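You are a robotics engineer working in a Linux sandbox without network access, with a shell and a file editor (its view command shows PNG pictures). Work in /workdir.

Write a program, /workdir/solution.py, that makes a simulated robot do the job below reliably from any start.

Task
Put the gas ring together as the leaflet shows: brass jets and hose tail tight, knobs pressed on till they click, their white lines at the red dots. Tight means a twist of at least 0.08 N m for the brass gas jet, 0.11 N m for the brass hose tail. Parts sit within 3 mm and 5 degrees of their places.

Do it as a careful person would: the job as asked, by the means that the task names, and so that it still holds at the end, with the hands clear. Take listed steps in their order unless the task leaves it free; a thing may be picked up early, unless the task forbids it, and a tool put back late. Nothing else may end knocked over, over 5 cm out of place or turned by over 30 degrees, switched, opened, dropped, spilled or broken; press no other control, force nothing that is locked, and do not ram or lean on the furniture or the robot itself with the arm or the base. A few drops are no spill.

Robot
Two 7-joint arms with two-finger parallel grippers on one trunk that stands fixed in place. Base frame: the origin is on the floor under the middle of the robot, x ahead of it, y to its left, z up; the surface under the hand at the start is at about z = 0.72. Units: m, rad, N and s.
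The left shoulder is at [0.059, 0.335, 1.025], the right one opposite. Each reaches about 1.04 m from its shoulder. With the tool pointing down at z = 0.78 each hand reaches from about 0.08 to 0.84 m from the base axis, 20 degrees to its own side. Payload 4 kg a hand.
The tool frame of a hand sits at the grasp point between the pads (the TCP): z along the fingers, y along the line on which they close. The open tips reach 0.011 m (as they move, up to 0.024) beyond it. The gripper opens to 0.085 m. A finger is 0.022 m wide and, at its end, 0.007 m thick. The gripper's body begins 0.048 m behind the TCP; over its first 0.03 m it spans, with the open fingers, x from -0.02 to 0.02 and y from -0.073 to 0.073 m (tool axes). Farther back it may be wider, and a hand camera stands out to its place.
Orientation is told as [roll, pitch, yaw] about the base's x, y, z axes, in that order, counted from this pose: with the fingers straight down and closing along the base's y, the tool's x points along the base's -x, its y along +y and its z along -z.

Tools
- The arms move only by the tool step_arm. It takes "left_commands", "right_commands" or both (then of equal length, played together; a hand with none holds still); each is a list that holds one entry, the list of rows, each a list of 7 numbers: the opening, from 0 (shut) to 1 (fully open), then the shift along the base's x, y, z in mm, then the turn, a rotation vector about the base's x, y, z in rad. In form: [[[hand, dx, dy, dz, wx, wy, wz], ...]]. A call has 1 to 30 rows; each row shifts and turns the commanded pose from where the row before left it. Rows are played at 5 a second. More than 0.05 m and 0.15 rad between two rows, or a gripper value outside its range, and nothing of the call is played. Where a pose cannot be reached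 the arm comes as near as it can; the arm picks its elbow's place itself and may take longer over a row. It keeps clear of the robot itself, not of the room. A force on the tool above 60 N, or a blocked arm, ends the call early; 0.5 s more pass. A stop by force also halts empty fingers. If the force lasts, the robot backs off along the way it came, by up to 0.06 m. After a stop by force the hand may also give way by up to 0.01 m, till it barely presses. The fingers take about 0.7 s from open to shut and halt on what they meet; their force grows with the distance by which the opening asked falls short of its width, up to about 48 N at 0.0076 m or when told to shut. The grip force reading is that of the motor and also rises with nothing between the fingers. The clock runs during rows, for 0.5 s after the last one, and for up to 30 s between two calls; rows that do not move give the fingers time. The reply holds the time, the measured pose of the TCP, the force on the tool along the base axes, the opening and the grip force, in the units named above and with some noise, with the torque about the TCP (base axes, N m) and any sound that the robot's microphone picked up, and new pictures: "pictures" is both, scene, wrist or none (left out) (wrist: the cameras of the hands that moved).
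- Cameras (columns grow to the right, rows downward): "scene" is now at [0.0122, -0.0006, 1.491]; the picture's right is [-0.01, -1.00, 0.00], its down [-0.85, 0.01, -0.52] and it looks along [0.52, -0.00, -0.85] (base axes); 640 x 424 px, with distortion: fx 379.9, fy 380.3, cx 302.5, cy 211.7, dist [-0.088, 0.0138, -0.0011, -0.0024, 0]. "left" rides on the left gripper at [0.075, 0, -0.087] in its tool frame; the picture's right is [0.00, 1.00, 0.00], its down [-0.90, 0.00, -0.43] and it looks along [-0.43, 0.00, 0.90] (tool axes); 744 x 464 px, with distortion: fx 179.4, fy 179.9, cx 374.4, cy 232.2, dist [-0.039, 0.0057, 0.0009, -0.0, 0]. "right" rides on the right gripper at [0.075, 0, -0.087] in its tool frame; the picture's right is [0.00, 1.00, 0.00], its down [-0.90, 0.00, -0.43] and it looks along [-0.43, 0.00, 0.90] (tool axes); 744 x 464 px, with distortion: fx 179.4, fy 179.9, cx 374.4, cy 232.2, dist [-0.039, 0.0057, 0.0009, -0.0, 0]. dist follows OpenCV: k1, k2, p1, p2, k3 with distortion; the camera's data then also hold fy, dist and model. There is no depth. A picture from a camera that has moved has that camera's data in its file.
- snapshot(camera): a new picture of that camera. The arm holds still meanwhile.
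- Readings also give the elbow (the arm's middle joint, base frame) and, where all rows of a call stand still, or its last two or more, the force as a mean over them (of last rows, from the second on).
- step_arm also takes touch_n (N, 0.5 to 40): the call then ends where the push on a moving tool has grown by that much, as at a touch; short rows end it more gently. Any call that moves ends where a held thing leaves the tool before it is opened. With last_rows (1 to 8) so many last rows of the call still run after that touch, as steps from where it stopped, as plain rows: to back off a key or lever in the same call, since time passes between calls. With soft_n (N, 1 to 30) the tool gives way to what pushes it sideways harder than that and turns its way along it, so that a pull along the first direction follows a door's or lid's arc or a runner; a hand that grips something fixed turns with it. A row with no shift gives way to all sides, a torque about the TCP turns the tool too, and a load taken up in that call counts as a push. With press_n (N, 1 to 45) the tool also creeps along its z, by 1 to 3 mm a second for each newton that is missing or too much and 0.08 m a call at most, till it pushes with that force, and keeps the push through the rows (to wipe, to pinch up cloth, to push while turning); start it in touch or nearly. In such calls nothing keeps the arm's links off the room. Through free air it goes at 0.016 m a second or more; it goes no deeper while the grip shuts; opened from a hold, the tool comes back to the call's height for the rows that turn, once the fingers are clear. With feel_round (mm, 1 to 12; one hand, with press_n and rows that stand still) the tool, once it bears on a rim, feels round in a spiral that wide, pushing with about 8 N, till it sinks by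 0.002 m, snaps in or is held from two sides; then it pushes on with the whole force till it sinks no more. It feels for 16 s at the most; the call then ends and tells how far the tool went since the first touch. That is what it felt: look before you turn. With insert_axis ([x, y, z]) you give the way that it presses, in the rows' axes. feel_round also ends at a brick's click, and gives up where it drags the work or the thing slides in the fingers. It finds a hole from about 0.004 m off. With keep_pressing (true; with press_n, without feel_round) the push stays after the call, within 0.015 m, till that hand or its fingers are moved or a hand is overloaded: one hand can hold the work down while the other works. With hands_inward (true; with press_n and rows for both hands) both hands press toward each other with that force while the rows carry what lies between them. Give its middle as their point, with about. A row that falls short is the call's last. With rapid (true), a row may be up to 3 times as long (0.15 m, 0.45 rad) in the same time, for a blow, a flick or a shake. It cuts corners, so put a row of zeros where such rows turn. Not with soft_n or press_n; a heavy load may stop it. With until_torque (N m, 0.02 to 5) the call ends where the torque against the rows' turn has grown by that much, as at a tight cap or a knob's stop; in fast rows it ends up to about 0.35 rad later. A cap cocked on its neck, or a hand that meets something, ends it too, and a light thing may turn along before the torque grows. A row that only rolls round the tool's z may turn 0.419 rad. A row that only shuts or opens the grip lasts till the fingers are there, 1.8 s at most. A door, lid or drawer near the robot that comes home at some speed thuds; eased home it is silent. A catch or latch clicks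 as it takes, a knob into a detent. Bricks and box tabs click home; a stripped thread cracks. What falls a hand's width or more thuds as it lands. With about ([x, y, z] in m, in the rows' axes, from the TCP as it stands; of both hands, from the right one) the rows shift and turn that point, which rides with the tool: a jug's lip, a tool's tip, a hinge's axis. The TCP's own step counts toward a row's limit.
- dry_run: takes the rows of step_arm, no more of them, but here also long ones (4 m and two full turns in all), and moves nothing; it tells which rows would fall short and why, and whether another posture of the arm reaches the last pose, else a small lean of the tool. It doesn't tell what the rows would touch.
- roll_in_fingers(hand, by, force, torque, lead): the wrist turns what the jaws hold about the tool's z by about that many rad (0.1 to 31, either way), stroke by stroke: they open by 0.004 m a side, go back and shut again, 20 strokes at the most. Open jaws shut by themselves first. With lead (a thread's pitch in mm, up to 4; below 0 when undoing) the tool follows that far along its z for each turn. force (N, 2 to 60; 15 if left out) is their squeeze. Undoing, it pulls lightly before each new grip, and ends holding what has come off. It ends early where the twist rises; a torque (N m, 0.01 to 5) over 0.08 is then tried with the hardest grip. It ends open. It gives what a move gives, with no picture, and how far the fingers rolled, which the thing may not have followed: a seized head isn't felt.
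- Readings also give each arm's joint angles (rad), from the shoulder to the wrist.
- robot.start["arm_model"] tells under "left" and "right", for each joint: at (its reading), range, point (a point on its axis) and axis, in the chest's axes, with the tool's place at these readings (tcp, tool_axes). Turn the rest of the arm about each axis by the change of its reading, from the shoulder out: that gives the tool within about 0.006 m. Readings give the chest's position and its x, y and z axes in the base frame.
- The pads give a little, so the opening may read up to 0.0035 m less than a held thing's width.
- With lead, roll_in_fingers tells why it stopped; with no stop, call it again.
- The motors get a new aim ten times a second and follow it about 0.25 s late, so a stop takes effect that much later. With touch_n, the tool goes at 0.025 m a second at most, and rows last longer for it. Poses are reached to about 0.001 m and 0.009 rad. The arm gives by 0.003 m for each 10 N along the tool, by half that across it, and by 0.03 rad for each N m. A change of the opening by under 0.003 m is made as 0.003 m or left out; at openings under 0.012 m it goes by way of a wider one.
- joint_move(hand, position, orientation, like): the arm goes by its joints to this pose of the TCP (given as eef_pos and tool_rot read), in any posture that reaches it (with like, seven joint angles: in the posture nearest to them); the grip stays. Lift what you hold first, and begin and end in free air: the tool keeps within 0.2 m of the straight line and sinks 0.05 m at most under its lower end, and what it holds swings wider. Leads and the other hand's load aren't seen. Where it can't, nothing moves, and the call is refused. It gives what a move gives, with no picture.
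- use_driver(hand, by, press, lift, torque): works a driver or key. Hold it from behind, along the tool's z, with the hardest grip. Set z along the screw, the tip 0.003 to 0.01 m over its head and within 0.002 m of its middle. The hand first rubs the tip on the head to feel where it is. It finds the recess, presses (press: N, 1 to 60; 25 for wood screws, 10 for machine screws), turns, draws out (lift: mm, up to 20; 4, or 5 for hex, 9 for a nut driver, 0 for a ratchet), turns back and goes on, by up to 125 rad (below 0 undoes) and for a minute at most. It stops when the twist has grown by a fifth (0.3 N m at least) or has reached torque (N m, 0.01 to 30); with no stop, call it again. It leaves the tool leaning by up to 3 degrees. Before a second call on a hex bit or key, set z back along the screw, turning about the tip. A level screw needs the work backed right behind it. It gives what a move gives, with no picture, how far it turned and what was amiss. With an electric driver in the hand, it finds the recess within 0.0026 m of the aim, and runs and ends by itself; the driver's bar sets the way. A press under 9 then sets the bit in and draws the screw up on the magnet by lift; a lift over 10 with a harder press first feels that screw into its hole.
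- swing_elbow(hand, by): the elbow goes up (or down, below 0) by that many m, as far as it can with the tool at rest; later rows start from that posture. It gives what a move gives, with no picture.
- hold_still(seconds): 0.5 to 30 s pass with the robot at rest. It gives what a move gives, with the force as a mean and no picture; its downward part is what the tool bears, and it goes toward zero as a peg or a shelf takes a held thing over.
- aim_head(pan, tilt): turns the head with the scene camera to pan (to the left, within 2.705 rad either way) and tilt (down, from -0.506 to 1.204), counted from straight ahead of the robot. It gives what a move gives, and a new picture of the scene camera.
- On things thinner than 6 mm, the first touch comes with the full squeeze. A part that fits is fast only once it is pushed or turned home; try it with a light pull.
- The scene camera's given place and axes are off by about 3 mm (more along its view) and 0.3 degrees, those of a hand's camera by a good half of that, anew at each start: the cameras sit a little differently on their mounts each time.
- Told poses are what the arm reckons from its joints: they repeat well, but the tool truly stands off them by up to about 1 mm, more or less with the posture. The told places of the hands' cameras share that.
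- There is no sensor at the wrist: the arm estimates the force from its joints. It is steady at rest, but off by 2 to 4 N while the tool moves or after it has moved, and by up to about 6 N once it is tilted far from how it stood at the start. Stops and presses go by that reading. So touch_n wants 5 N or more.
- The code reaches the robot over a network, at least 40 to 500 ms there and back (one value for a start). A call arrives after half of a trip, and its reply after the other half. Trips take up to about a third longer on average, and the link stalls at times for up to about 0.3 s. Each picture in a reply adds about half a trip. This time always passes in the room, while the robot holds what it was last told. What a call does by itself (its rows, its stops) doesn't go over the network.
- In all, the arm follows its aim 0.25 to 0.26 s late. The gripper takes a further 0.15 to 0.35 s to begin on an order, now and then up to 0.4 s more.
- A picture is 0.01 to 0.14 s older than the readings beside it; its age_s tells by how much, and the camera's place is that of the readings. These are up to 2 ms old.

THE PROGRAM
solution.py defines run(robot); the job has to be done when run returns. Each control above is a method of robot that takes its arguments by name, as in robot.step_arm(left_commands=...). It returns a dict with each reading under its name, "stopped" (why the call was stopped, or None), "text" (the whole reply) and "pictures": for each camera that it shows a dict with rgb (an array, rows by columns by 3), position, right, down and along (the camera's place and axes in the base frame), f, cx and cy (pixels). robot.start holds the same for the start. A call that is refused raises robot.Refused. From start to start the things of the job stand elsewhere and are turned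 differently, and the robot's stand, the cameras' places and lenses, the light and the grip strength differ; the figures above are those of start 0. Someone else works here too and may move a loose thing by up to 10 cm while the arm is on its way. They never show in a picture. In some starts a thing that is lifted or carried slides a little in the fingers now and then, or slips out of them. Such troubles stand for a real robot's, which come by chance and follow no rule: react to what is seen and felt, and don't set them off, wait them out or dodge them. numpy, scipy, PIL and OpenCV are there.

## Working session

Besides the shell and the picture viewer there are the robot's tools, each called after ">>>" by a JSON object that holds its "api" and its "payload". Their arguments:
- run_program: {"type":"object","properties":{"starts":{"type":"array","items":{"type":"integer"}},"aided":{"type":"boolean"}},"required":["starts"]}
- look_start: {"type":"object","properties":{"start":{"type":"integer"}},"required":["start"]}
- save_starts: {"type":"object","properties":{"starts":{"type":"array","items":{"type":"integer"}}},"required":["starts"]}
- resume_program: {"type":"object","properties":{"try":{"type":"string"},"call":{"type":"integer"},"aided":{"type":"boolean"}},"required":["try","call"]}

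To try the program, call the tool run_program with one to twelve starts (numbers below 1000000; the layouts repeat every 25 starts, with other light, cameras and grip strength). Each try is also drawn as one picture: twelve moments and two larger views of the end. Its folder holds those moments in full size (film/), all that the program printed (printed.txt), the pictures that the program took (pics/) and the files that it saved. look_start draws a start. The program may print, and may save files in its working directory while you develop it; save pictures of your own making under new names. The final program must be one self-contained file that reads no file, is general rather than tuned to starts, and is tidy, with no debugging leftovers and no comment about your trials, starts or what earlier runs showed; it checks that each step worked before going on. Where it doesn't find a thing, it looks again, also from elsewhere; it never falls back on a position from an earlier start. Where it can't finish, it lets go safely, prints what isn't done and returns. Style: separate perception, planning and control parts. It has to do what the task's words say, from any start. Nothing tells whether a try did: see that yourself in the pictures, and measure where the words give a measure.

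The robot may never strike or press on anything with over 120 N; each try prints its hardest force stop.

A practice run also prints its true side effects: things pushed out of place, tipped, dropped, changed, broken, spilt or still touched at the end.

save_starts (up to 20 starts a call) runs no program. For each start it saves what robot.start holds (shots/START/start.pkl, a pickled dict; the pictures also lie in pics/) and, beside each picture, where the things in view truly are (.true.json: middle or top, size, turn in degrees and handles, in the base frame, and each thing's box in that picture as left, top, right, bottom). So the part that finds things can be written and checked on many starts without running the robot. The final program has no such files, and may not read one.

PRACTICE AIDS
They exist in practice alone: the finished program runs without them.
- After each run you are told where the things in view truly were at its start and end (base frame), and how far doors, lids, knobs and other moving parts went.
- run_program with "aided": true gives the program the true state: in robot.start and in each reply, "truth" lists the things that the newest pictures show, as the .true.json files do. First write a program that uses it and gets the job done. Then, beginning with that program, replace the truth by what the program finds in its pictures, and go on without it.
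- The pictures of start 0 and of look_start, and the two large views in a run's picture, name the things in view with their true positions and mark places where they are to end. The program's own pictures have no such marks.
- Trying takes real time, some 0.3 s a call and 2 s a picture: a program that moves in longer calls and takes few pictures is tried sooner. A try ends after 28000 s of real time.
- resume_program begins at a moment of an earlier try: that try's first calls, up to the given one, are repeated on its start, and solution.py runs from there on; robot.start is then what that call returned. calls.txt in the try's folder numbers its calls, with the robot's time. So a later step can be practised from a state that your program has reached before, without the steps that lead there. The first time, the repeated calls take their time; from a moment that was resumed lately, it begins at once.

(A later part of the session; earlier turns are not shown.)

```bash
cd /workdir; cat dev/src/c_planning.py
```

```text
# ======================================================================================
# Planning
# ======================================================================================

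ROW_SHIFT, ROW_TURN = 0.04, 0.14
BACK_OFF = 0.06
TRAVEL_GAP = 0.02
SHORT_DROP = 0.0045
MAX_TOOL_TILT = np.radians(63)
MAX_SEATING_LEAN = np.radians(39)
SPIN_STEP = np.radians(15)
# The widest round part of each shape: its diameter and the heights between which it lies, in mm.
GRIP_BANDS = {JET: (19, 0, 13.5), TAIL: (22, 0, 12.5), KNOB: (33, 0, 16), THROAT: (45.6, 30, 33),
              LARGE_CROWN: (60, 0, 12), SMALL_CROWN: (47, 0, 12), LARGE_CAP: (58, 6, 12.5), SMALL_CAP: (45, 6, 12.5)}
LYING_TILT = {JET: np.radians(90), TAIL: np.radians(106), KNOB: np.radians(92), THROAT: np.radians(80)}


# ---------------------------------------------------------------- the arms

class Chain:
    """The joints and links of one arm."""

    def __init__(self, model, chest):
        self.rest, self.range = np.array(model["at"]), np.array(model["range"])
        self.points, self.axes = chest.world(np.array(model["point"])), np.array(model["axis"]) @ chest.R.T
        self.tool = chest @ Pose(np.array(model["tcp"]), np.array(model["tool_axes"]).T)
        self.shoulder = self.points[1]
        self.upper, self.fore, self.hand = np.linalg.norm(np.diff([*self.points[1::2], self.tool.p], axis=0), axis=1)

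    def forward(self, joints):
        """A point and the axis of each joint, and the tool's pose."""
        frame, points, axes = upright(np.zeros(3)), [], []
        for point, axis, angle in zip(self.points, self.axes, joints - self.rest):
            points.append(frame.world(point))
            axes.append(frame.R @ axis)
            R = turn(axis * angle)
            frame = frame @ Pose(point - R @ point, R)
        return np.array(points), np.array(axes), frame @ self.tool

    def span(self, p, R):
        """How far the wrist is from the shoulder with the tool at these poses."""
        return np.linalg.norm(p - self.hand * R[..., 2] - self.shoulder, axis=-1)

    def strain(self, p, R):
        """A cost for holding the tool at each of these poses, elbow up; infinite where the arm can't."""
        z, span = R[..., 2], self.span(p, R)
        way = unit(p - self.hand * z - self.shoulder)
        slope = np.arccos(np.clip((self.fore ** 2 + span ** 2 - self.upper ** 2) / (2 * self.fore * span), -1, 1))
        forearm = np.cos(slope)[..., None] * way - np.sin(slope)[..., None] * unit(Z - way * way[..., 2:])
        hinge = unit(np.cross(z, forearm))
        bend, roll, tilt = np.arccos(np.clip([(forearm * z).sum(-1), (hinge * R[..., 1]).sum(-1), -z[..., 2]], -1, 1))
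        excess = [(span - 0.675) / 0.035, (0.42 - span) / 0.08, (0.65 - bend) / 0.25, (roll - 2.4) / 0.4, tilt / 0.6]
        able = (span > 0.32) & (span < 0.715) & (bend > 0.3) & (bend < 1.95) & (tilt < MAX_TOOL_TILT)
        return np.where(able, (np.clip(excess, 0, None) ** 2).sum(0) + 0.03 * roll ** 2, np.inf)


@dataclass(eq=False)
class Posture:
    """An arm as it stands, or as it would stand after some rows. It keeps `reserve` rad from its limits."""
    chain: Chain
    joints: np.ndarray
    tool: Pose
    wall_y: float
    reserve: float

    def after(self, rows):
        """Follows the rows with the least joint motion, as the arm does; None where it can't."""
        joints, (low, high) = self.joints, self.chain.range.T + [[self.reserve], [-self.reserve]]
        low[3] += 0.13
        low, high = np.minimum(low, joints - 0.02), np.maximum(high, joints + 0.02)
        least_bend = min(0.1 + self.reserve, 0.9 * abs(joints[5]))
        wall_y = max(self.wall_y - 0.075 - 0.1 * self.reserve, self.chain.forward(joints)[0][3:, 1].max() + 0.003)
        for pose in rows + rows[-1:]:
            points, axes, tool = self.chain.forward(joints)
            jacobian = np.vstack([np.cross(axes, tool.p - points).T, axes.T])
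            miss = np.concatenate([pose.p - tool.p, turn_of(pose.R @ tool.R.T)])
            step = jacobian.T @ np.linalg.solve(jacobian @ jacobian.T + 1e-7 * np.eye(6), miss)
            joints = joints + step
            within_range = (joints > low).all() and (joints < high).all()
            regular = np.abs(step).max() < 0.8 - self.reserve and abs(joints[5]) > least_bend
            if not (within_range and regular and points[3:, 1].max() < wall_y and points[4:, 0].min() > 0.18):
                return None
        return replace(self, joints=joints, tool=rows[-1])


# ---------------------------------------------------------------- routes

def between(start, end, step=ROW_SHIFT, long_way=False):
    """Rows from one pose to another: the tool's z swings the shortest way while the tool rolls round it."""
    lean = swing(start.z, end.z)
    roll = Pose(start.p, (turn(lean) @ start.R).T @ end.R).yaw
    roll -= long_way * np.copysign(2 * np.pi, roll)
    count = int(max(np.linalg.norm(end.p - start.p) / step, np.hypot(np.linalg.norm(lean), roll) / ROW_TURN)) + 1
    return [Pose(start.p + share * (end.p - start.p), turn(lean * share) @ start.R @ turn(Z * roll * share))
            for share in np.arange(1, count + 1) / count]


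def backed_off(tool, by=BACK_OFF):
    return tool.shifted(-by * tool.z)


def moving_points(load=None):
    """Points of the hand, open or shut, and of a body that it holds (posed in the tool's frame)."""
    points = [hand_points(0)[0][::3], hand_points(85)[0][::3], hand_points(85)[1]]
    return np.concatenate(points + ([load.pose.world(load.shape.sparse)] if load else []))


def lifted_clear(tool, points, terrain):
    return tool.shifted(Z * max(TRAVEL_GAP - terrain.gap(tool.world(points), TRAVEL_GAP), 0))


def route(posture, goal, terrain, load=None):
    """Rows to a goal that pass just high enough over everything, and the posture there; or None."""
    points, start = moving_points(load), posture.tool
    for long_way in (False, True):
        way = [start] + between(start, goal, long_way=long_way)
        height = max(pose.p[2] + TRAVEL_GAP - terrain.gap(pose.world(points), TRAVEL_GAP) for pose in way)
        way = [pose.shifted(Z * max(height - pose.p[2], 0)) for pose in way]
        rise = between(start, way[0]) if height > start.p[2] else []
        sink = between(way[-1], goal) if height > goal.p[2] else []
        rows = rise + way[1:] + sink
        end = posture.after(rows)
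        if end:
            return rows, end
    return None


def reach_in(posture, tool, terrain):
    """The posture after a route to behind a tool pose and the way in along the fingers; or None."""
    way = route(posture, backed_off(tool), terrain)
    return way and way[1].after(between(backed_off(tool), tool))


def viewpoint(chain, point, offset, yaw, terrain, lean=0.0, aside=0.0):
    """The tool pose that has a point at an offset in its frame, leaning outward as far as reach needs."""
    outward = turn(Z * aside) @ unit((point - chain.shoulder) * (1, 1, 0))
    for angle in np.arange(lean, np.radians(50), np.radians(3)):
        R = turn(np.cross(outward, Z) * angle) @ turn(Z * yaw) @ TOOL_DOWN
        pose = lifted_clear(Pose(point - R @ offset, R), moving_points(), terrain)
        if chain.span(pose.p, pose.R) < 0.7:
            break
    return pose


def viewpoints(posture, point, offsets, terrain):
    """Poses for looking at a point from several offsets, with the hand turned as little as may be."""
    present = Pose(posture.tool.p, posture.tool.R @ TOOL_DOWN).yaw
    for change in sorted(np.radians(np.arange(-150, 181, 30)), key=abs):
        poses = [viewpoint(posture.chain, point, offset, present + change, terrain) for offset in offsets]
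        poses.sort(key=lambda pose: np.linalg.norm(pose.p - posture.tool.p))
        way = (None, posture)
        for pose in poses:
            way = way and route(way[1], pose, terrain)
        if way:
            return poses
    return []


# ---------------------------------------------------------------- grips

def pinch(tips, R, width):
    """The tool's pose with the middle of its fingertips at a point."""
    return Pose(tips - tip_reach(width) * R[:, 2], R)


def grips_across(width, low, high):
    """Grips across a round part, leaning about the closing line: (tool, lean, cost)."""
    line = np.linspace(low, high, 25)[:, None] * Z
    leans = {sign * lean for lean in (0, 10, 19, 28, 38, 45, 53, 61, 76, 90, 106, 122, 135, 150, 165) for sign in (1, -1)}
    for lean, depth, aside in itertools.product(np.radians(sorted(leans | {180})), (0, 1.5, 3, 4.5, 6.5, 9),
                                                (-6, -3, 0, 3, 6)):
        R = turn(Y * lean) @ TOOL_DOWN
        tool = pinch(line.mean(0) + R @ (aside, 0, depth) * MM, R, width)
        x, _, z = tool.local(line).T
        covered = ((np.abs(x) < 0.0095) & (z < tip_reach(width) - MM)).mean() * (high - low)
        short = 1 - min(covered / min(high - low, 0.009), 1)
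        if short < 0.6:
            yield tool, abs(lean), 3 * short + 0.03 * abs(aside) + 0.25 * np.exp(-depth / 3)


def grips_on_wall():
    """The drip ring is too wide for the hand: it is taken by its sloping wall."""
    for roll in (np.pi / 2, -np.pi / 2):
        yield pinch(np.array([45.3, 0, 11.3]) * MM, turn(Y * np.radians(38)) @ turn(Z * roll) @ TOOL_DOWN, 0.006), 0, 0


def grips_on_arm():
    """The pan support is taken by one of its arms."""
    for lean, roll in itertools.product(np.radians([0, 10, -10, 19, -19, 28, -28, 38, -38]), (0, np.pi)):
        R = turn(Y * lean) @ turn(Z * roll) @ TOOL_DOWN
        yield pinch(np.array([50, 0, 61]) * MM + 0.011 * R[:, 2], R, 0.006), abs(lean), 0


class Grips:
    """All the ways to hold a shape: kinds of grip, each at a number of spins round the shape's axis."""

    def __init__(self, shape):
        self.spins = np.arange(0, 2 * np.pi - 0.01, np.pi / 2 if shape is SUPPORT else SPIN_STEP)
        self.brush = 0.0
        if shape is DISH:
            kinds, self.width, self.opening, self.release = grips_on_wall(), 0.006, 0.017, 0.013
            self.brush = 0.005
        elif shape is SUPPORT:
            kinds, self.width, self.opening, self.release = grips_on_arm(), 0.006, 0.022, 0.016
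        else:
            self.width, low, high = np.array(GRIP_BANDS[shape]) * MM
            kinds, self.opening, self.release = grips_across(self.width, low, high), self.width + 0.013, self.width + 0.009
        self.tools, leans, costs = zip(*kinds)
        self.leans, self.own_costs = np.array(leans), np.array(costs)[:, None]
        spun = np.array([turn(Z * spin) for spin in self.spins])
        self.p = np.array([spun @ tool.p for tool in self.tools])
        self.R = np.array([spun @ tool.R for tool in self.tools])

    def tool(self, kind, spin):
        """The tool's pose in the shape's frame."""
        return Pose(self.p[kind, spin], self.R[kind, spin])

    def costs(self, pose, chain, terrain, kinds, opening):
        """What each grip of these kinds costs at this pose; infinite without reach or room for the hand."""
        p, R = pose.world(self.p), pose.R @ self.R
        cost = np.where(kinds[:, None], chain.strain(p, R), np.inf)
        shut, (spread, hand) = hand_points(round(self.width / MM))[0], hand_points(round(opening / MM))
        for points, margin, least, plenty in ((shut[shut[:, 2] > shut[:, 2].max() - 0.007], 0, 0.0007, 0.003),
                                              (hand, 0.006, 0.003, 0.012), (spread, 0.003, 0.0007, 0.002)):
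            k = np.isfinite(cost)
            gap = terrain.gap(p[k][:, None] + points @ R[k].transpose(0, 2, 1), margin)
            cost[k] += np.where(gap + self.brush > least, np.clip((plenty - gap) / plenty, 0, 2) ** 2 * 1.5, np.inf)
        return cost


grips_of = functools.cache(Grips)


def cheapest(costs):
    """The indices of the finite costs, lowest first."""
    finite = np.flatnonzero(np.isfinite(costs))
    return zip(*np.unravel_index(finite[np.argsort(costs.flat[finite])], costs.shape))


# ---------------------------------------------------------------- moving parts

@dataclass(eq=False)
class Move:
    """An arm takes a part with the tool at `hold` in the part's frame, and sets it down at `goal`."""
    side: str
    hold: Pose
    goal: Pose
    to_seat: bool


def free_spots(shape, bench, terrain):
    """Level places with room round them, on the stove's top or on the board; the handiest first."""
    corner = BOARD.boxes[0, 1]
    spots = level_grid(bench.board.p - corner, bench.board.p + corner, 0, 0.01).reshape(-1, 3)
    level = spots[:, 2] = terrain.height(spots)
    ring = np.array([heading(angle) for angle in np.radians(np.arange(0, 360, 30))]) * (shape.size + 0.006)
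    usable = np.minimum(np.abs(level - bench.board.p[2]), np.abs(level - bench.stove.p[2])) < MM
    usable &= (terrain.height(spots[:, None] + ring).min(1) > level - MM)
    usable &= terrain.height(spots, shape.size + 0.006) < level + MM
    crowding = sum(terrain.height(spots, shape.size + room) - level for room in (0.02, 0.04))
    cost = np.where(usable, 2 * crowding + np.linalg.norm(spots - bench.stove.world(-0.07 * X), axis=1), np.inf)
    chosen = []
    for k in cheapest(cost):
        if len(chosen) < 5 and all(np.linalg.norm(spots[k] - spot) > 0.06 for spot in chosen):
            chosen.append(spots[k])
    return chosen


def held_above(goal, load, terrain):
    """The tool's pose with its load straight over a goal and clear of everything."""
    return lifted_clear(goal @ load.pose.inverse(), moving_points(load), terrain)


def can_carry(posture, load, goal, terrain):
    """Whether the arm, just having gripped, can take its load to the goal and draw back."""
    lifted = lifted_clear(posture.tool, moving_points(load), terrain)
    above, tool = held_above(goal, load, terrain), goal @ load.pose.inverse()
    posture = posture.after(between(posture.tool, lifted))
    way = posture and route(posture, above, terrain, load)
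    return bool(way and way[1].after(between(above, tool) + between(tool, backed_off(tool))))


def first_move(shape, pose, goals, seat, postures, terrain):
    """The cheapest move to the first of the goals for which one grip suits both ends; or None."""
    grips, sides, reached = grips_of(shape), list(postures), {}
    every_kind = np.ones(len(grips.leans), bool)
    picks = [grips.costs(pose, postures[side].chain, terrain, every_kind, grips.opening) for side in sides]
    for goal in goals:
        kinds = grips.leans < MAX_SEATING_LEAN if goal is seat else every_kind
        places = [grips.costs(goal, postures[side].chain, terrain, kinds & np.isfinite(pick).any(1), grips.release)
                  for side, pick in zip(sides, picks)]
        costs = (grips.own_costs + picks)[..., None] + np.array(places)[:, :, None]
        if goal is seat and shape is KNOB:
            costs[..., ~np.eye(len(grips.spins), dtype=bool)] = np.inf
        tried = set()
        for arm, kind, spin, end_spin in cheapest(costs):
            hold = grips.tool(kind, spin)
            key = (arm, hold.R.round(2).tobytes())
            if key not in reached:
                reached[key] = reach_in(postures[sides[arm]], pose @ hold, terrain)
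            if reached[key] and (key, end_spin) not in tried and len(tried) < 30:
                tried.add((key, end_spin))
                end = goal @ upright(np.zeros(3), grips.spins[end_spin] - grips.spins[spin])
                if can_carry(reached[key], Body(shape, hold.inverse()), end, terrain):
                    return Move(sides[arm], hold, end, goal is seat)
    return None


def plan_move(body, seat, postures, bench):
    """The next move of a part, or None: to its seat if one grip suits both ends; else upright to a free
    spot; else lying to a free spot, turned so that it can be stood up from there."""
    shape, terrain = body.shape, bench.terrain(without=body)
    spots = free_spots(shape, bench, terrain)
    if body.pose.tilt < 0.3:
        spots = [spot for spot in spots if np.linalg.norm(spot - body.pose.p) > 0.03]
    standing = [seat] + [upright(spot + Z * drop) for drop in (0, SHORT_DROP) for spot in spots]

    def lying():
        for spot, way in itertools.product(spots[:3] if shape in LYING_TILT else [], np.radians([180, 140, 220])):
            R = turn(np.cross(Z, heading(way)) * LYING_TILT[shape])
            pose = terrain.rest(shape, Pose(spot - R @ shape.middle, R))
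            if first_move(shape, pose, standing, seat, postures, terrain):
                yield pose

    return first_move(shape, body.pose, itertools.chain(standing, lying()), seat, postures, terrain)


# ---------------------------------------------------------------- screwing and pressing

@dataclass(eq=False)
class Stroke:
    """An arm holds a threaded part with the tool at `start` and turns it clockwise by `angle`."""
    side: str
    start: Pose
    angle: float


def arc(start, centre, angle, sink=0.0):
    """Rows that turn the tool round the vertical through a centre while it sinks."""
    count = int(abs(angle) / ROW_TURN) + 1
    return [start.turned(Z * angle * share, centre).shifted(-Z * sink * share) for share in np.arange(1, count + 1) / count]


def plan_stroke(shape, seat, postures, terrain):
    """The longest easy stroke round a seat. Far out the tool leans, and sweeps a cone; or None."""
    grips, sides, lengths = grips_of(shape), list(postures), (3, 4, 6, 8, 10, 12)
    costs = np.array([grips.own_costs + grips.costs(seat, postures[side].chain, terrain, grips.leans < MAX_SEATING_LEAN,
                                                    grips.opening) for side in sides])
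    costs = np.array([np.max([np.roll(costs, k, 2) for k in range(length + 1)], 0) + 8 / length for length in lengths])
    for length, arm, kind, spin in itertools.islice(cheapest(costs), 200):
        start, angle = seat @ grips.tool(kind, spin), lengths[length] * SPIN_STEP
        posture = reach_in(postures[sides[arm]], start, terrain)
        if posture and posture.after(arc(start, seat.p, -angle)):
            return Stroke(sides[arm], start, angle)
    return None


def plan_press(point, posture, terrain):
    """The tool's pose with its shut fingertips straight down on a point; or None."""
    tools = [pinch(point, turn(Z * yaw) @ TOOL_DOWN, 0) for yaw in np.arange(0, 2 * np.pi, SPIN_STEP)]
    costs = np.array([posture.chain.strain(tool.p, tool.R) + 0.3 * np.linalg.norm(turn_of(tool.R @ posture.tool.R.T))
                      for tool in tools])
    return next((tools[k] for k, in cheapest(costs) if reach_in(posture, tools[k], terrain)), None)
```

```bash
cd /workdir; cat dev/src/d_control.py dev/src/e_job.py
```

```text
# ======================================================================================
# Control
# ======================================================================================

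FULL_OPENING = 0.085
MAX_ROWS = 30
PLANNING_RESERVE, MOVING_RESERVE = 0.2, 0.06
SEAT_TOLERANCE = 2 * MM
MAX_TURNS = 5
PRESSING_FORCES = (25, 35, 45, 45)


class Hindered(Exception):
    """A move didn't go as planned."""


class Arm:
    """One arm. Every move starts from the tool's measured pose, so errors don't add up."""

    def __init__(self, robot, side):
        self.robot, self.side, start = robot, side, robot.start
        self.chain = Chain(start["arm_model"][side], Pose(np.array(start["chest position"]), np.array(start["chest axes"]).T))
        self.mount, self.bias = np.zeros(6), np.zeros(3)
        self.wall_y, self.load, self.sounds = np.inf, None, ""
        self.read(start)
        self.asked = self.opening

    def read(self, reply):
        self.reply = reply
        place, angles, self.joints, self.force, self.torque, self.opening, self.squeeze = (
            np.array(reply[f"{self.side}_{name}"]) for name in
            ("eef_pos", "tool_rot", "joint angles", "contact_force", "torque", "opening", "finger_force"))
        self.tool = Pose(place - self.bias, Rotation.from_euler("xyz", angles).as_matrix() @ TOOL_DOWN)
        self.sounds += "".join(line for line in reply["text"].splitlines() if line.startswith("heard"))

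    def call(self, control, **arguments):
        try:
            self.read(control(**arguments))
        except self.robot.Refused as refusal:
            raise Hindered(f"the robot refused a move ({refusal})") from refusal

    def posture(self, reserve=PLANNING_RESERVE):
        return Posture(self.chain, self.joints, self.tool, self.wall_y, reserve)

    def view(self):
        return View(self.reply["pictures"][self.side], self.tool, float(self.opening), self.mount)

    # ------------------------------------------------------------ moving

    def play(self, poses, still=0, look=False, **options):
        """Plays a row for each pose, then some still ones. Returns why it was stopped, or None."""
        hand = float(np.clip(self.asked / FULL_OPENING, 0, 1))
        poses = poses and between(self.tool, poses[0]) + poses[1:]
        rows = [[hand, *((b.p - a.p) / MM).tolist(), *turn_of(b.R @ a.R.T).tolist()]
                for a, b in zip([self.tool] + poses, poses)] + [[hand] + [0.0] * 6] * still
        for first in range(0, len(rows), MAX_ROWS):
            if look and first + MAX_ROWS >= len(rows):
                options["pictures"] = "wrist"
            self.call(self.robot.step_arm, **{f"{self.side}_commands": [rows[first:first + MAX_ROWS]]}, **options)
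            if self.reply["stopped"]:
                break
        return self.reply["stopped"]

    def move(self, poses, look=False):
        """Plays rows through free air."""
        stopped = self.play(poses, still=2 * look, look=look)
        if stopped or np.linalg.norm(self.tool.p - poses[-1].p) > 0.015:
            raise Hindered(stopped or "the arm fell short")

    def travel(self, goal, terrain, opening=None, look=False):
        """Goes to a pose over everything that stands on the bench; returns the view from there if asked."""
        way = route(self.posture(MOVING_RESERVE), goal, terrain, self.load)
        if not way:
            self.raise_elbow()
            way = route(self.posture(MOVING_RESERVE), goal, terrain, self.load)
        if not way:
            raise Hindered("the arm has no way there")
        self.asked = self.asked if opening is None else opening
        self.move(way[0], look)
        return self.view() if look else None

    def raise_elbow(self):
        with contextlib.suppress(Hindered):
            self.call(self.robot.swing_elbow, hand=self.side, by=0.2)

    def feel_toward(self, goal, step, force):
        """Goes straight toward a pose till it touches something. Returns how much of the way is left."""
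        for _ in range(3):
            before = self.force
            stopped = self.play(between(self.tool, goal, step), touch_n=force)
            if not stopped or np.linalg.norm(self.force - before) > 0.6 * force or self.load and not self.holds(self.load.shape):
                break
        return np.linalg.norm(goal.p - self.tool.p)

    def reach(self, tool):
        """Slides the open fingers in along their length; the short second leg takes out the first one's error."""
        if self.feel_toward(backed_off(tool, 0.01), 0.01, 9) > 0.004 or self.feel_toward(tool, 0.004, 8) > 0.002:
            raise Hindered("the fingers met something on their way in")

    # ------------------------------------------------------------ gripping

    def grip(self, opening):
        self.asked = opening
        self.play([], still=1)

    def holds(self, shape):
        return self.squeeze > 12 and -0.004 < self.opening - grips_of(shape).width < 0.004

    def take(self, body, hold):
        """Grips a body with the tool at `hold` in the body's frame."""
        tool = body.pose @ hold
        self.reach(tool)
        self.grip(0)
        if not self.holds(body.shape):
            raise Hindered("the fingers didn't close on the part")
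        miss = tool.inverse() @ self.tool
        along_pads = Pose(miss.p * (1, 0, 1), turn(turn_of(miss.R) * Y))
        self.load, self.sounds = Body(body.shape, (hold @ along_pads).inverse()), ""

    def deliver(self, goal, terrain, into_seat=False):
        """Carries the load to a goal and lowers it till it bears. Tells whether it may be let go there.

        A part that lands too high on its seat is felt round till it sinks in."""
        tool = goal @ self.load.pose.inverse()
        first_contact = max(-terrain.gap(goal.world(self.load.shape.sparse), 0.003), 0)
        self.travel(held_above(goal, self.load, terrain), terrain)
        self.feel_toward(tool.shifted(Z * (first_contact + 0.004)), 0.01, 8)
        self.feel_toward(tool.shifted(-Z * 0.004), 0.002, 5)
        if into_seat and self.holds(self.load.shape) and self.tool.p[2] - tool.p[2] > SEAT_TOLERANCE:
            self.play([], still=2, press_n=8, feel_round=3, insert_axis=[0, 0, -1])
        return abs(self.tool.p[2] - tool.p[2]) < (SEAT_TOLERANCE if into_seat else 0.02)

    def let_go(self, opening):
        self.grip(opening)
        self.load = None
        self.play(between(self.tool, backed_off(self.tool)))

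    def get_free(self):
        """After a hindrance: sets down what is held just where it is, and draws back."""
        if self.load and self.holds(self.load.shape):
            self.feel_toward(self.tool.shifted(-Z * 0.15), 0.005, 6)
        self.let_go(self.opening + 0.008 if self.squeeze > 12 else self.asked)

    # ------------------------------------------------------------ fastening

    def twist_round(self, centre):
        return (self.torque + np.cross(self.tool.p - centre, self.force))[2]

    def screw(self, shape, stroke, centre, twist):
        """Turns a threaded part till it resists two strokes in a row with this twist. Tells whether it did.

        The torque reading drifts as the arm moves, so the twist is taken as its fall when the fingers open."""
        self.reach(stroke.start)
        twists = [0.0]
        for _ in range(int(MAX_TURNS * 2 * np.pi / stroke.angle)):
            self.grip(0)
            if not self.holds(shape):
                return False
            self.play(arc(self.tool, centre, -stroke.angle, sink=0.002), still=3)
            wound_up = self.twist_round(centre)
            self.grip(grips_of(shape).release)
            twists.append(wound_up - self.twist_round(centre))
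            if min(twists[-2:]) > twist:
                return True
            self.move(arc(stroke.start.turned(-Z * stroke.angle, centre), centre, stroke.angle))
        return False

    def press(self, top):
        """Pushes down on a part's top with the shut fingertips, harder and harder. Tells whether it clicked."""
        self.feel_toward(top.shifted(Z * 0.004), 0.01, 9)
        self.feel_toward(top.shifted(-Z * 0.004), 0.002, 5)
        for force in PRESSING_FORCES:
            self.play([], still=8, press_n=force)
            if "snap" in self.sounds or "click" in self.sounds:
                return True
        return False


# ======================================================================================
# Job
# ======================================================================================

MAX_STEPS = 14
TWIST_MARGIN = 1.25
# Where a point is to lie in the tool's frame for a wide view, for calibration, and for a close pair of views.
WIDE_VIEW = np.array([0.03, 0, 0.14])
DOT_VIEW = np.array([0.03, 0, 0.075])
CLOSE_VIEWS = np.array([(0.045, -0.07, 0.05), (0.045, 0.07, 0.05)])
SWEEP_YAWS = np.radians([25, 160, 95])


class Unfinished(Exception):
    """The job can't go on."""


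class Job:
    def __init__(self, robot):
        self.arms = {side: Arm(robot, side) for side in SIDES}
        self.working = set(SIDES)
        self.bench = None
        self.to_do = list(SEATS)

    # ------------------------------------------------------------ sharing the bench between the arms

    def terrain(self):
        """The bench's height map; till the parts are found, a level that nothing rises above."""
        known = self.bench and self.bench.loose + self.bench.fitted
        return self.bench.terrain() if known else Terrain(ROUGH_TABLE_Z + 0.08)

    def park(self, side):
        sign, middle = SIDES[side], self.bench.board.p[1] if self.bench else 0
        pose = Pose(np.array([0.4, sign * 0.34 + middle / 2, 0.98]), turn(Z * sign * np.radians(100)) @ TOOL_DOWN)
        self.arms[side].travel(pose, self.terrain())
        self.working.discard(side)

    def use(self, side):
        """The arm of that side, with the other one out of its way."""
        for other in self.working - {side}:
            self.park(other)
        self.working.add(side)
        return self.arms[side]

    def postures(self):
        return {side: arm.posture() for side, arm in self.arms.items()}

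    def side_for(self, point):
        """The arm that is at work if it has the point in easy reach, else the nearer one."""
        return min(SIDES, key=lambda side: np.linalg.norm(self.arms[side].chain.shoulder - point) - 0.1 * (side in self.working))

    def clear_hands(self):
        """Frees the hands that are at work and takes them away from the bench."""
        for side in list(self.working):
            with contextlib.suppress(Hindered):
                self.arms[side].get_free()
                self.park(side)

    # ------------------------------------------------------------ looking for the stove

    def look_from(self, arm, poses, opening):
        views, terrain = [], self.terrain()
        for pose in poses:
            if route(arm.posture(MOVING_RESERVE), pose, terrain):
                views.append(arm.travel(pose, terrain, opening, look=True))
        return views

    def look_at(self, point, offsets, side=None):
        arm = self.use(side or self.side_for(point))
        return self.look_from(arm, viewpoints(arm.posture(), point, offsets, self.terrain()), None)

    def locate_stove(self, views, z):
        """The stove's rough pose, from these views or else from over the bench."""
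        stove = find_stove(views, z)
        for x, y in itertools.product((0.6, 0.5, 0.7), (0.08, -0.08, 0.22, -0.22)):
            stove = stove or find_stove(self.look_at(np.array([x, y, z]), [WIDE_VIEW], "left" if y > 0 else "right"), z)
        if not stove:
            raise Unfinished("the stove isn't in sight")
        return stove

    def calibrate_arm(self, side):
        """Views the red dots from all round. Returns those views and the stove's pose as this arm sees it."""
        arm, sign = self.use(side), SIDES[side]
        tour = np.radians([(20, 28, 50), (20, 0, 0), (110, 0, 0), (200, 0, 0), (280, 0, 0), (190, 22, -20)])
        for _ in range(3):
            stove = self.bench.stove
            poses = [viewpoint(arm.chain, stove.world(RED_DOTS.mean(0)), DOT_VIEW, sign * yaw, self.terrain(), lean, sign * aside)
                     for yaw, lean, aside in tour]
            views = self.look_from(arm, poses, FULL_OPENING)
            result = calibrate(views, stove)
            if result:
                arm.mount, stove = result
                return views, stove
            self.bench.stove = self.locate_stove(views[-1:], stove.p[2])
        raise Unfinished("the stove's red dots can't be made out")

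    def follow_stove(self):
        """Measures the stove anew after it has been shifted."""
        bench = self.bench
        views = self.look_at(bench.stove.world(RED_DOTS.mean(0)), [WIDE_VIEW])
        rough = self.locate_stove(views, bench.stove.p[2])
        views = self.look_at(rough.world(RED_DOTS.mean(0)), CLOSE_VIEWS)
        bench.move_stove(measure_stove(views, rough) or rough)

    # ------------------------------------------------------------ looking for the parts

    def sweep(self, yaw):
        """Wide views over the whole bench, each half by its own arm."""
        views = []
        for side, sign in SIDES.items():
            arm, poses = self.use(side), []
            for row, (x, lean) in enumerate(((0.165, 25), (0.035, 10), (-0.125, 0))):
                for y in (0.07, 0.23, 0.39)[::-1 if row % 2 else 1]:
                    point = self.bench.board.p + (x, sign * y, 0)
                    poses.append(viewpoint(arm.chain, point, WIDE_VIEW, sign * yaw, self.terrain(), np.radians(lean)))
            views += self.look_from(arm, poses, 0)
        return views

    def survey(self):
        """Calibrates both cameras, then finds the stove, the board, the leaflet and the parts."""
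        left, right = self.arms.values()
        stove = self.locate_stove([left.view(), right.view()], ROUGH_TABLE_Z + BOARD_HEIGHT + STOVE_HEIGHT)
        bench = self.bench = Bench(stove)
        left.wall_y = right.wall_y = bench.wall_y
        left.raise_elbow()
        self.park("left")
        stove = self.calibrate_arm("right")[1]
        views, bench.stove = self.calibrate_arm("left")
        bench.board = bench.stove @ upright(BOARD_AT)
        if np.linalg.norm(stove.p - bench.stove.p) < 0.004:
            right.bias = stove.p - bench.stove.p
            right.read(right.reply)
        views += self.sweep(SWEEP_YAWS[0])
        bench.board = find_board(views, bench)
        bench.leaflet = find_leaflet(views, bench)
        self.take_stock(views)

    def discover(self, shapes, views, centre, reach):
        """Notes the parts that the views show near a place; a doubtful one only after a close look."""
        bench = self.bench
        found = find_parts(shapes, views, bench, search_grids(bench, centre, reach))
        bench.loose += found
        for body in found:
            if body.score < GOOD_SCORE and not self.inspect(body):
                bench.loose.remove(body)
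        return [body for body in found if body in bench.loose]

    def take_stock(self, views):
        """Finds all the parts that are still to be fitted, looking from other sides too if some are missing."""
        for yaw in [None, *SWEEP_YAWS[1:]]:
            views = views if yaw is None else views[-18:] + self.sweep(yaw)
            self.bench.loose = []
            if len(self.discover([seat.shape for seat in self.to_do], views, self.bench.board.p, 1)) == len(self.to_do):
                break

    def inspect(self, body, level=None):
        """Measures a body from two close views, and sees whether the stove has stayed. Tells whether the body is there."""
        bench, views = self.bench, self.look_at(body.middle, CLOSE_VIEWS)
        if stove_has_moved(views, bench.stove, bench.terrain()):
            self.follow_stove()
        terrain = bench.terrain(without=body)
        seen = measure(body.shape, body.pose, views, terrain, level)
        if seen.score < GOOD_SCORE or level is None and seen.pose.tilt > 0.01:
            other = recognise(body.shape, body.pose.world(body.shape.bulk), views + body.views, terrain)
            seen = max(seen, measure(body.shape, other.pose, views, terrain), key=lambda body: body.score)
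        if seen.score > GOOD_SCORE:
            body.pose, body.score, body.views = seen.pose, seen.score, views
        return seen.score > GOOD_SCORE

    def search(self, body):
        """Looks for a part that has gone from its place: round about there first, then everywhere."""
        self.bench.loose.remove(body)
        centre = np.array([np.clip(body.middle[0], 0.52, 0.8), body.middle[1], self.bench.board.p[2]])
        views = [view for x, y in ((-1, -1), (-1, 1), (1, 1), (1, -1))
                 for view in self.look_at(centre + (0.06 * x, 0.07 * y, 0), [WIDE_VIEW], self.side_for(centre))]
        found = self.discover([body.shape], views, body.middle, 0.13 + body.shape.size)
        if not found:
            self.take_stock(self.sweep(SWEEP_YAWS[0]))
        return found[0] if found else None

    def part_for(self, seat):
        """Of the loose parts of the seat's kind, the one that lies farthest to the seat's side."""
        parts = [body for body in self.bench.loose if body.shape is seat.shape]
        if not parts:
            raise Unfinished(f"the {seat.name} can't be found")
        return max(parts, key=lambda body: body.pose.p[1] * np.sign(seat.at[1]))

    def sits_on(self, body, seat, lift):
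        """Whether a part is in its seat, or straight over it by no more than `lift`."""
        miss = seat.pose(self.bench.stove).inverse() @ body.pose
        spin = wrap(miss.yaw, body.shape.repeat) if body.shape.repeat else 0
        distance = np.linalg.norm(miss.p - Z * np.clip(miss.p[2], 0, lift))
        return distance < 2.5 * MM and max(miss.tilt, abs(spin)) < np.radians(4)

    # ------------------------------------------------------------ handling

    def carry(self, body, seat):
        """Makes a part's next move toward its seat. Tells whether it went in; if it won't, it is put back."""
        move = plan_move(body, seat.pose(self.bench.stove, seat.proud), self.postures(), self.bench)
        if not move:
            raise Hindered(f"no arm can take the {seat.name} as it lies")
        arm, grips, terrain = self.use(move.side), grips_of(body.shape), self.bench.terrain(without=body)
        view = arm.travel(backed_off(body.pose @ move.hold), self.terrain(), grips.opening, look=True)
        seen = confirm(body, view, terrain)
        if not seen:
            return False
        body.pose, body.views = seen.pose, []
        arm.take(body, move.hold)
        for goal, into_seat in ((move.goal, move.to_seat), (seen.pose, False)):
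            with contextlib.suppress(Hindered):
                if arm.holds(body.shape) and arm.deliver(goal, terrain, into_seat) and arm.holds(body.shape):
                    body.pose = arm.tool @ arm.load.pose
                    arm.let_go(grips.release)
                    return into_seat
        body.pose = terrain.rest(body.shape, arm.tool @ arm.load.pose)
        arm.get_free()
        return False

    def tighten(self, body, seat):
        pose, terrain = seat.pose(self.bench.stove), self.bench.terrain(without=body)
        stroke = plan_stroke(body.shape, pose, self.postures(), terrain)
        if not stroke:
            raise Hindered(f"no arm can turn the {seat.name}")
        arm, grips = self.use(stroke.side), grips_of(body.shape)
        arm.travel(backed_off(stroke.start), self.terrain(), grips.opening)
        tight = arm.screw(body.shape, stroke, pose.p, TWIST_MARGIN * seat.twist)
        arm.let_go(grips.release)
        return tight

    def press_home(self, body, seat):
        top = body.pose.world(Z * body.shape.height)
        arm = self.use(self.side_for(top))
        tool = plan_press(top, arm.posture(), self.terrain())
        if not tool:
            raise Hindered(f"the arm can't get over the {seat.name}")
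        arm.travel(backed_off(tool, 0.03), self.terrain(), 0)
        clicked = arm.press(tool)
        arm.let_go(0)
        return clicked

    def fit_part(self, seat):
        """Brings a part to its seat, by way of other places if need be, and fastens it; it is looked at after each step."""
        body, trouble = self.part_for(seat), "it doesn't stay in its place"
        fasten = self.tighten if seat.twist else self.press_home if seat.clicks else None
        seen = body.pose.tilt < 0.01
        landed = fast = False
        for _ in range(MAX_STEPS):
            try:
                lift = 0 if fast else seat.proud
                level = seat.pose(self.bench.stove, lift).p[2] if landed else None
                if not seen and not self.inspect(body, level):
                    body, fast = self.search(body) or self.part_for(seat), False
                seen = False
                if not self.sits_on(body, seat, lift):
                    landed, fast = self.carry(body, seat), False
                elif fast or not fasten:
                    self.bench.loose.remove(body)
                    self.bench.fitted.append(body)
                    return
                else:
                    landed = fast = fasten(body, seat)
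            except Hindered as hindrance:
                trouble, seen, landed = hindrance, False, False
                self.clear_hands()
        raise Unfinished(f"the {seat.name} can't be fitted: {trouble}")

    def work(self):
        self.survey()
        while self.to_do:
            self.fit_part(self.to_do[0])
            self.to_do.pop(0)


def run(robot):
    job = Job(robot)
    try:
        job.work()
        print("The gas ring is put together.")
    except (Unfinished, Hindered) as reason:
        print(f"Stopped, because {reason}. Not fitted:", ", ".join(seat.name for seat in job.to_do))
    finally:
        job.clear_hands()
```

```bash
cd /workdir; cat dev/hooks.py; cat dev/show.sh; ls dev runs
```

```text
# ======================= development hooks =======================
import pickle as _pk, time as _tm, traceback as _tb, os as _os
np.set_printoptions(precision=1, suppress=True, linewidth=220)
_S = dict(job=None, clock=0, truth=[], views=[], calls=0)
_LOG = open('log.txt', 'w')
def _p(*a, loud=False):
    line = f"[{_S['calls']} {_S['clock']:.0f}] " + ' '.join(str(x) for x in a)
    _LOG.write(line + '\n'); _LOG.flush()
    if loud: print(line)
_PLAIN = ('clock', 'left_', 'right_', 'chest', 'head pan', 'left joints allow', 'right joints allow', 'stops so')
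class _Robot:
    def __init__(s, r): s._r = r; s.start = r.start; s.Refused = r.Refused
    def __getattr__(s, n):
        f = getattr(s._r, n)
        def call(**kw):
            d = f(**kw); _S['calls'] += 1; _S['clock'] = d.get('clock', _S['clock'])
            if d.get('truth') and d.get('pictures'): _S['truth'] = d['truth']
            h = kw.get('hand') or ('left' if 'left_commands' in kw else 'right')
            ex = [l[:200] for l in d['text'].split('\n') if l and not l.startswith(_PLAIN)]
            o = {k: (len(v[0]) if k.endswith('commands') else v) for k, v in kw.items()}
            if 'heard' in d['text'] and not _S.get('keys'): _S['keys'] = 1; _p('KEYS', {k: d[k] for k in d if 'heard' in k or 'sound' in k})
            if h + '_eef_pos' in d:
                _p('   ', n, o, np.array(d[h + '_eef_pos']) * 1000, d[h + '_tool_rot'], 'F', d[h + '_contact_force'], 'T', d[h + '_torque'], 'o', d[h + '_opening'], d[h + '_finger_force'], 'q', d[h + '_joint angles'], '!' + str(d['stopped']) if d['stopped'] else '', ex or '')
            return d
        return call
def _true(body):
    l = [t for t in _S['truth'] if body.shape.name in t['name'] and 'size' in t]
    if not l: return ''
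    t = min(l, key=lambda t: np.linalg.norm(body.middle - t['centre']))
    s = f"TRUE err {(body.middle - t['centre']) * 1000} tilt {t['tilt']} z {t['foot_top_z']}"
    if body.shape.repeat: s += ' spinerr %.0f' % np.degrees(wrap(body.pose.yaw - np.radians(t['yaw'] + (180 if body.shape is KNOB else 45)), body.shape.repeat))
    return s
def _d(b): return 'None' if b is None else f"{b.shape.name} {b.middle * 1000} tilt {np.degrees(b.pose.tilt):.0f} yaw {np.degrees(b.pose.yaw):.0f} score {b.score:.2f} {_true(b)}"
def _wrap(owner, name, after=None, before=None):
    f = owner[name] if isinstance(owner, dict) else getattr(owner, name)
    def g(*a, **k):
        if before: before(*a, **k)
        try: r = f(*a, **k)
        except Exception as e:
            _p('EXC in', name, repr(e), loud=name in ('take', 'travel')); raise
        if after: after(r, *a, **k)
        return r
    if isinstance(owner, dict): owner[name] = g
    else: setattr(owner, name, g)
_G = globals()
def _tilt(t): return round(float(np.degrees(np.arccos(np.clip(-t.z[2], -1, 1)))))
def _keep(v, arm):
    v.n = len(_S['views'])
    _S['views'].append(dict(call=_S['calls'], side=arm.side, pic={k: x for k, x in arm.reply['pictures'][arm.side].items() if k != 'rgb'}, tool=(arm.tool.p, arm.tool.R), opening=float(arm.opening), mount=arm.mount, truth=_S['truth']))
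_wrap(Arm, 'view', _keep)
def _vs(b): return [v.n for v in b.views]
_wrap(_G, 'calibrate', lambda r, *a: _p('calibrate', r and (r[0] * 1000, r[1].p * 1000, round(np.degrees(r[1].yaw), 2))))
_wrap(_G, 'find_parts', lambda r, sh, *a: (_p('find_parts', len(r), 'of', len(sh), loud=len(r) != len(sh)), [_p('  ', _d(b)[:90]) for b in r]))
_wrap(_G, 'confirm', lambda r, b, v, t: _p('confirm view', v.n, _d(r), 'moved', r and (r.middle - b.middle) * 1000, loud=r is None))
_wrap(_G, 'plan_move', lambda m, b, *a: _p('plan', b.shape.name, m and (m.side, _tilt(b.pose @ m.hold), _tilt(m.goal @ m.hold), 'seat' if m.to_seat else (m.goal.p * 1000, round(np.degrees(m.goal.tilt))))))
_wrap(_G, 'plan_stroke', lambda k, *a: _p('stroke', k and (k.side, _tilt(k.start), round(np.degrees(k.angle)))))
_wrap(Job, 'inspect', lambda r, j, b, *a: _p('inspect', r, _vs(b), _d(b), loud=not r))
_wrap(Job, 'sits_on', lambda r, j, b, s, l: _p('sits_on', s.name, r, (s.pose(j.bench.stove, l).inverse() @ b.pose).p * 1000))
_wrap(Arm, 'deliver', lambda r, a, g, *k: _p('deliver', r, 'off', ((a.tool @ a.load.pose).p - g.p) * 1000, loud=not r))
_TW = []
_wrap(Arm, 'twist_round', lambda r, *a: _TW.append(r))
def _screwed(r, *a):
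    _p('screw', r, np.round(100 * (np.array(_TW[::2]) - _TW[1::2])).astype(int), loud=not r); _TW.clear()
_wrap(Arm, 'screw', _screwed)
_wrap(Arm, 'press', lambda r, *a: _p('press', r, loud=not r))
_wrap(Arm, 'take'); _wrap(Arm, 'reach'); _wrap(Arm, 'travel'); _wrap(Job, 'carry')
_wrap(_G, 'stove_has_moved', lambda r, v, s, t: _p('dots', r, [[d if d is None else ((d - p) * 1000)[:2] for d in ds] for ds, p in zip(dots_in(v, s, t), s.world(RED_DOTS))], loud=r))
_wrap(Bench, 'move_stove', lambda r, b, s: _p('STOVE now', s.p * 1000, np.degrees(s.yaw)))
_wrap(Job, 'search', None, lambda j, b: _p('SEARCH', b.shape.name, b.middle * 1000, loud=True))
_wrap(Job, 'take_stock', None, lambda j, v: _p('take_stock'))
def _pose(p): return p and (p.p, p.R)
def _state(j):
    b = j.bench
    return dict(stove=_pose(b.stove), board=_pose(b.board), leaflet=_pose(b.leaflet), loose=[(x.shape.name, _pose(x.pose)) for x in b.loose], fitted=[(x.shape.name, _pose(x.pose)) for x in b.fitted],
                arms={h: (a.mount, a.bias, a.joints, _pose(a.tool)) for h, a in j.arms.items()}, to_do=[s.name for s in j.to_do], working=set(j.working), call=_S['calls'])
_STATES = []
def _step(j, s):
    _p('=====', s.name); _STATES.append(_state(j))
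_wrap(Job, 'fit_part', None, _step)
_wrap(Job, '__init__', lambda r, j, *a: _S.update(job=j))
_run = run
def run(robot):
    try: _run(_Robot(robot))
    except Exception: _p(_tb.format_exc(), loud=True)
    _p('end; cpu %.0f' % _tm.process_time(), 'rss', __import__('resource').getrusage(0).ru_maxrss // 1000, loud=True)
    _pk.dump(dict(views=_S['views'], states=_STATES, model=robot.start.get('arm_model')), open('log.pkl', 'wb'))
#!/bin/sh
# show.sh run from to [width]
awk -F'[][ ]' -v a=$2 -v b=$3 '$2>=a && $2<=b' /workdir/runs/$1/log.txt | sed -E "s/'(left|right)_commands'/\1/; s/step_arm //; s/ +/ /g" | cut -c1-${4:-200}
dev:
P.py
build.sh
c1.py
collect1.py
collect2.py
g1.py
hooks.py
k2.py
k3.py
kin.py
lib0.py
m1.py
m2.py
m3.py
m4.py
mount.py
p1.py
p2.py
p3.py
s1.py
show.sh
src
t1.py
t2.py
t3.py
t4.py
t5.py
t6.py
tab.py
util.py
v

runs:
002_start1
004_start1
005_start2
006_start2
007_start2
008_start2
009_start2
010_start3
011_start0
011_start17
011_start19
011_start4
012_start2
013_start1
013_start17
013_start19
013_start2
013_start21
013_start4
```

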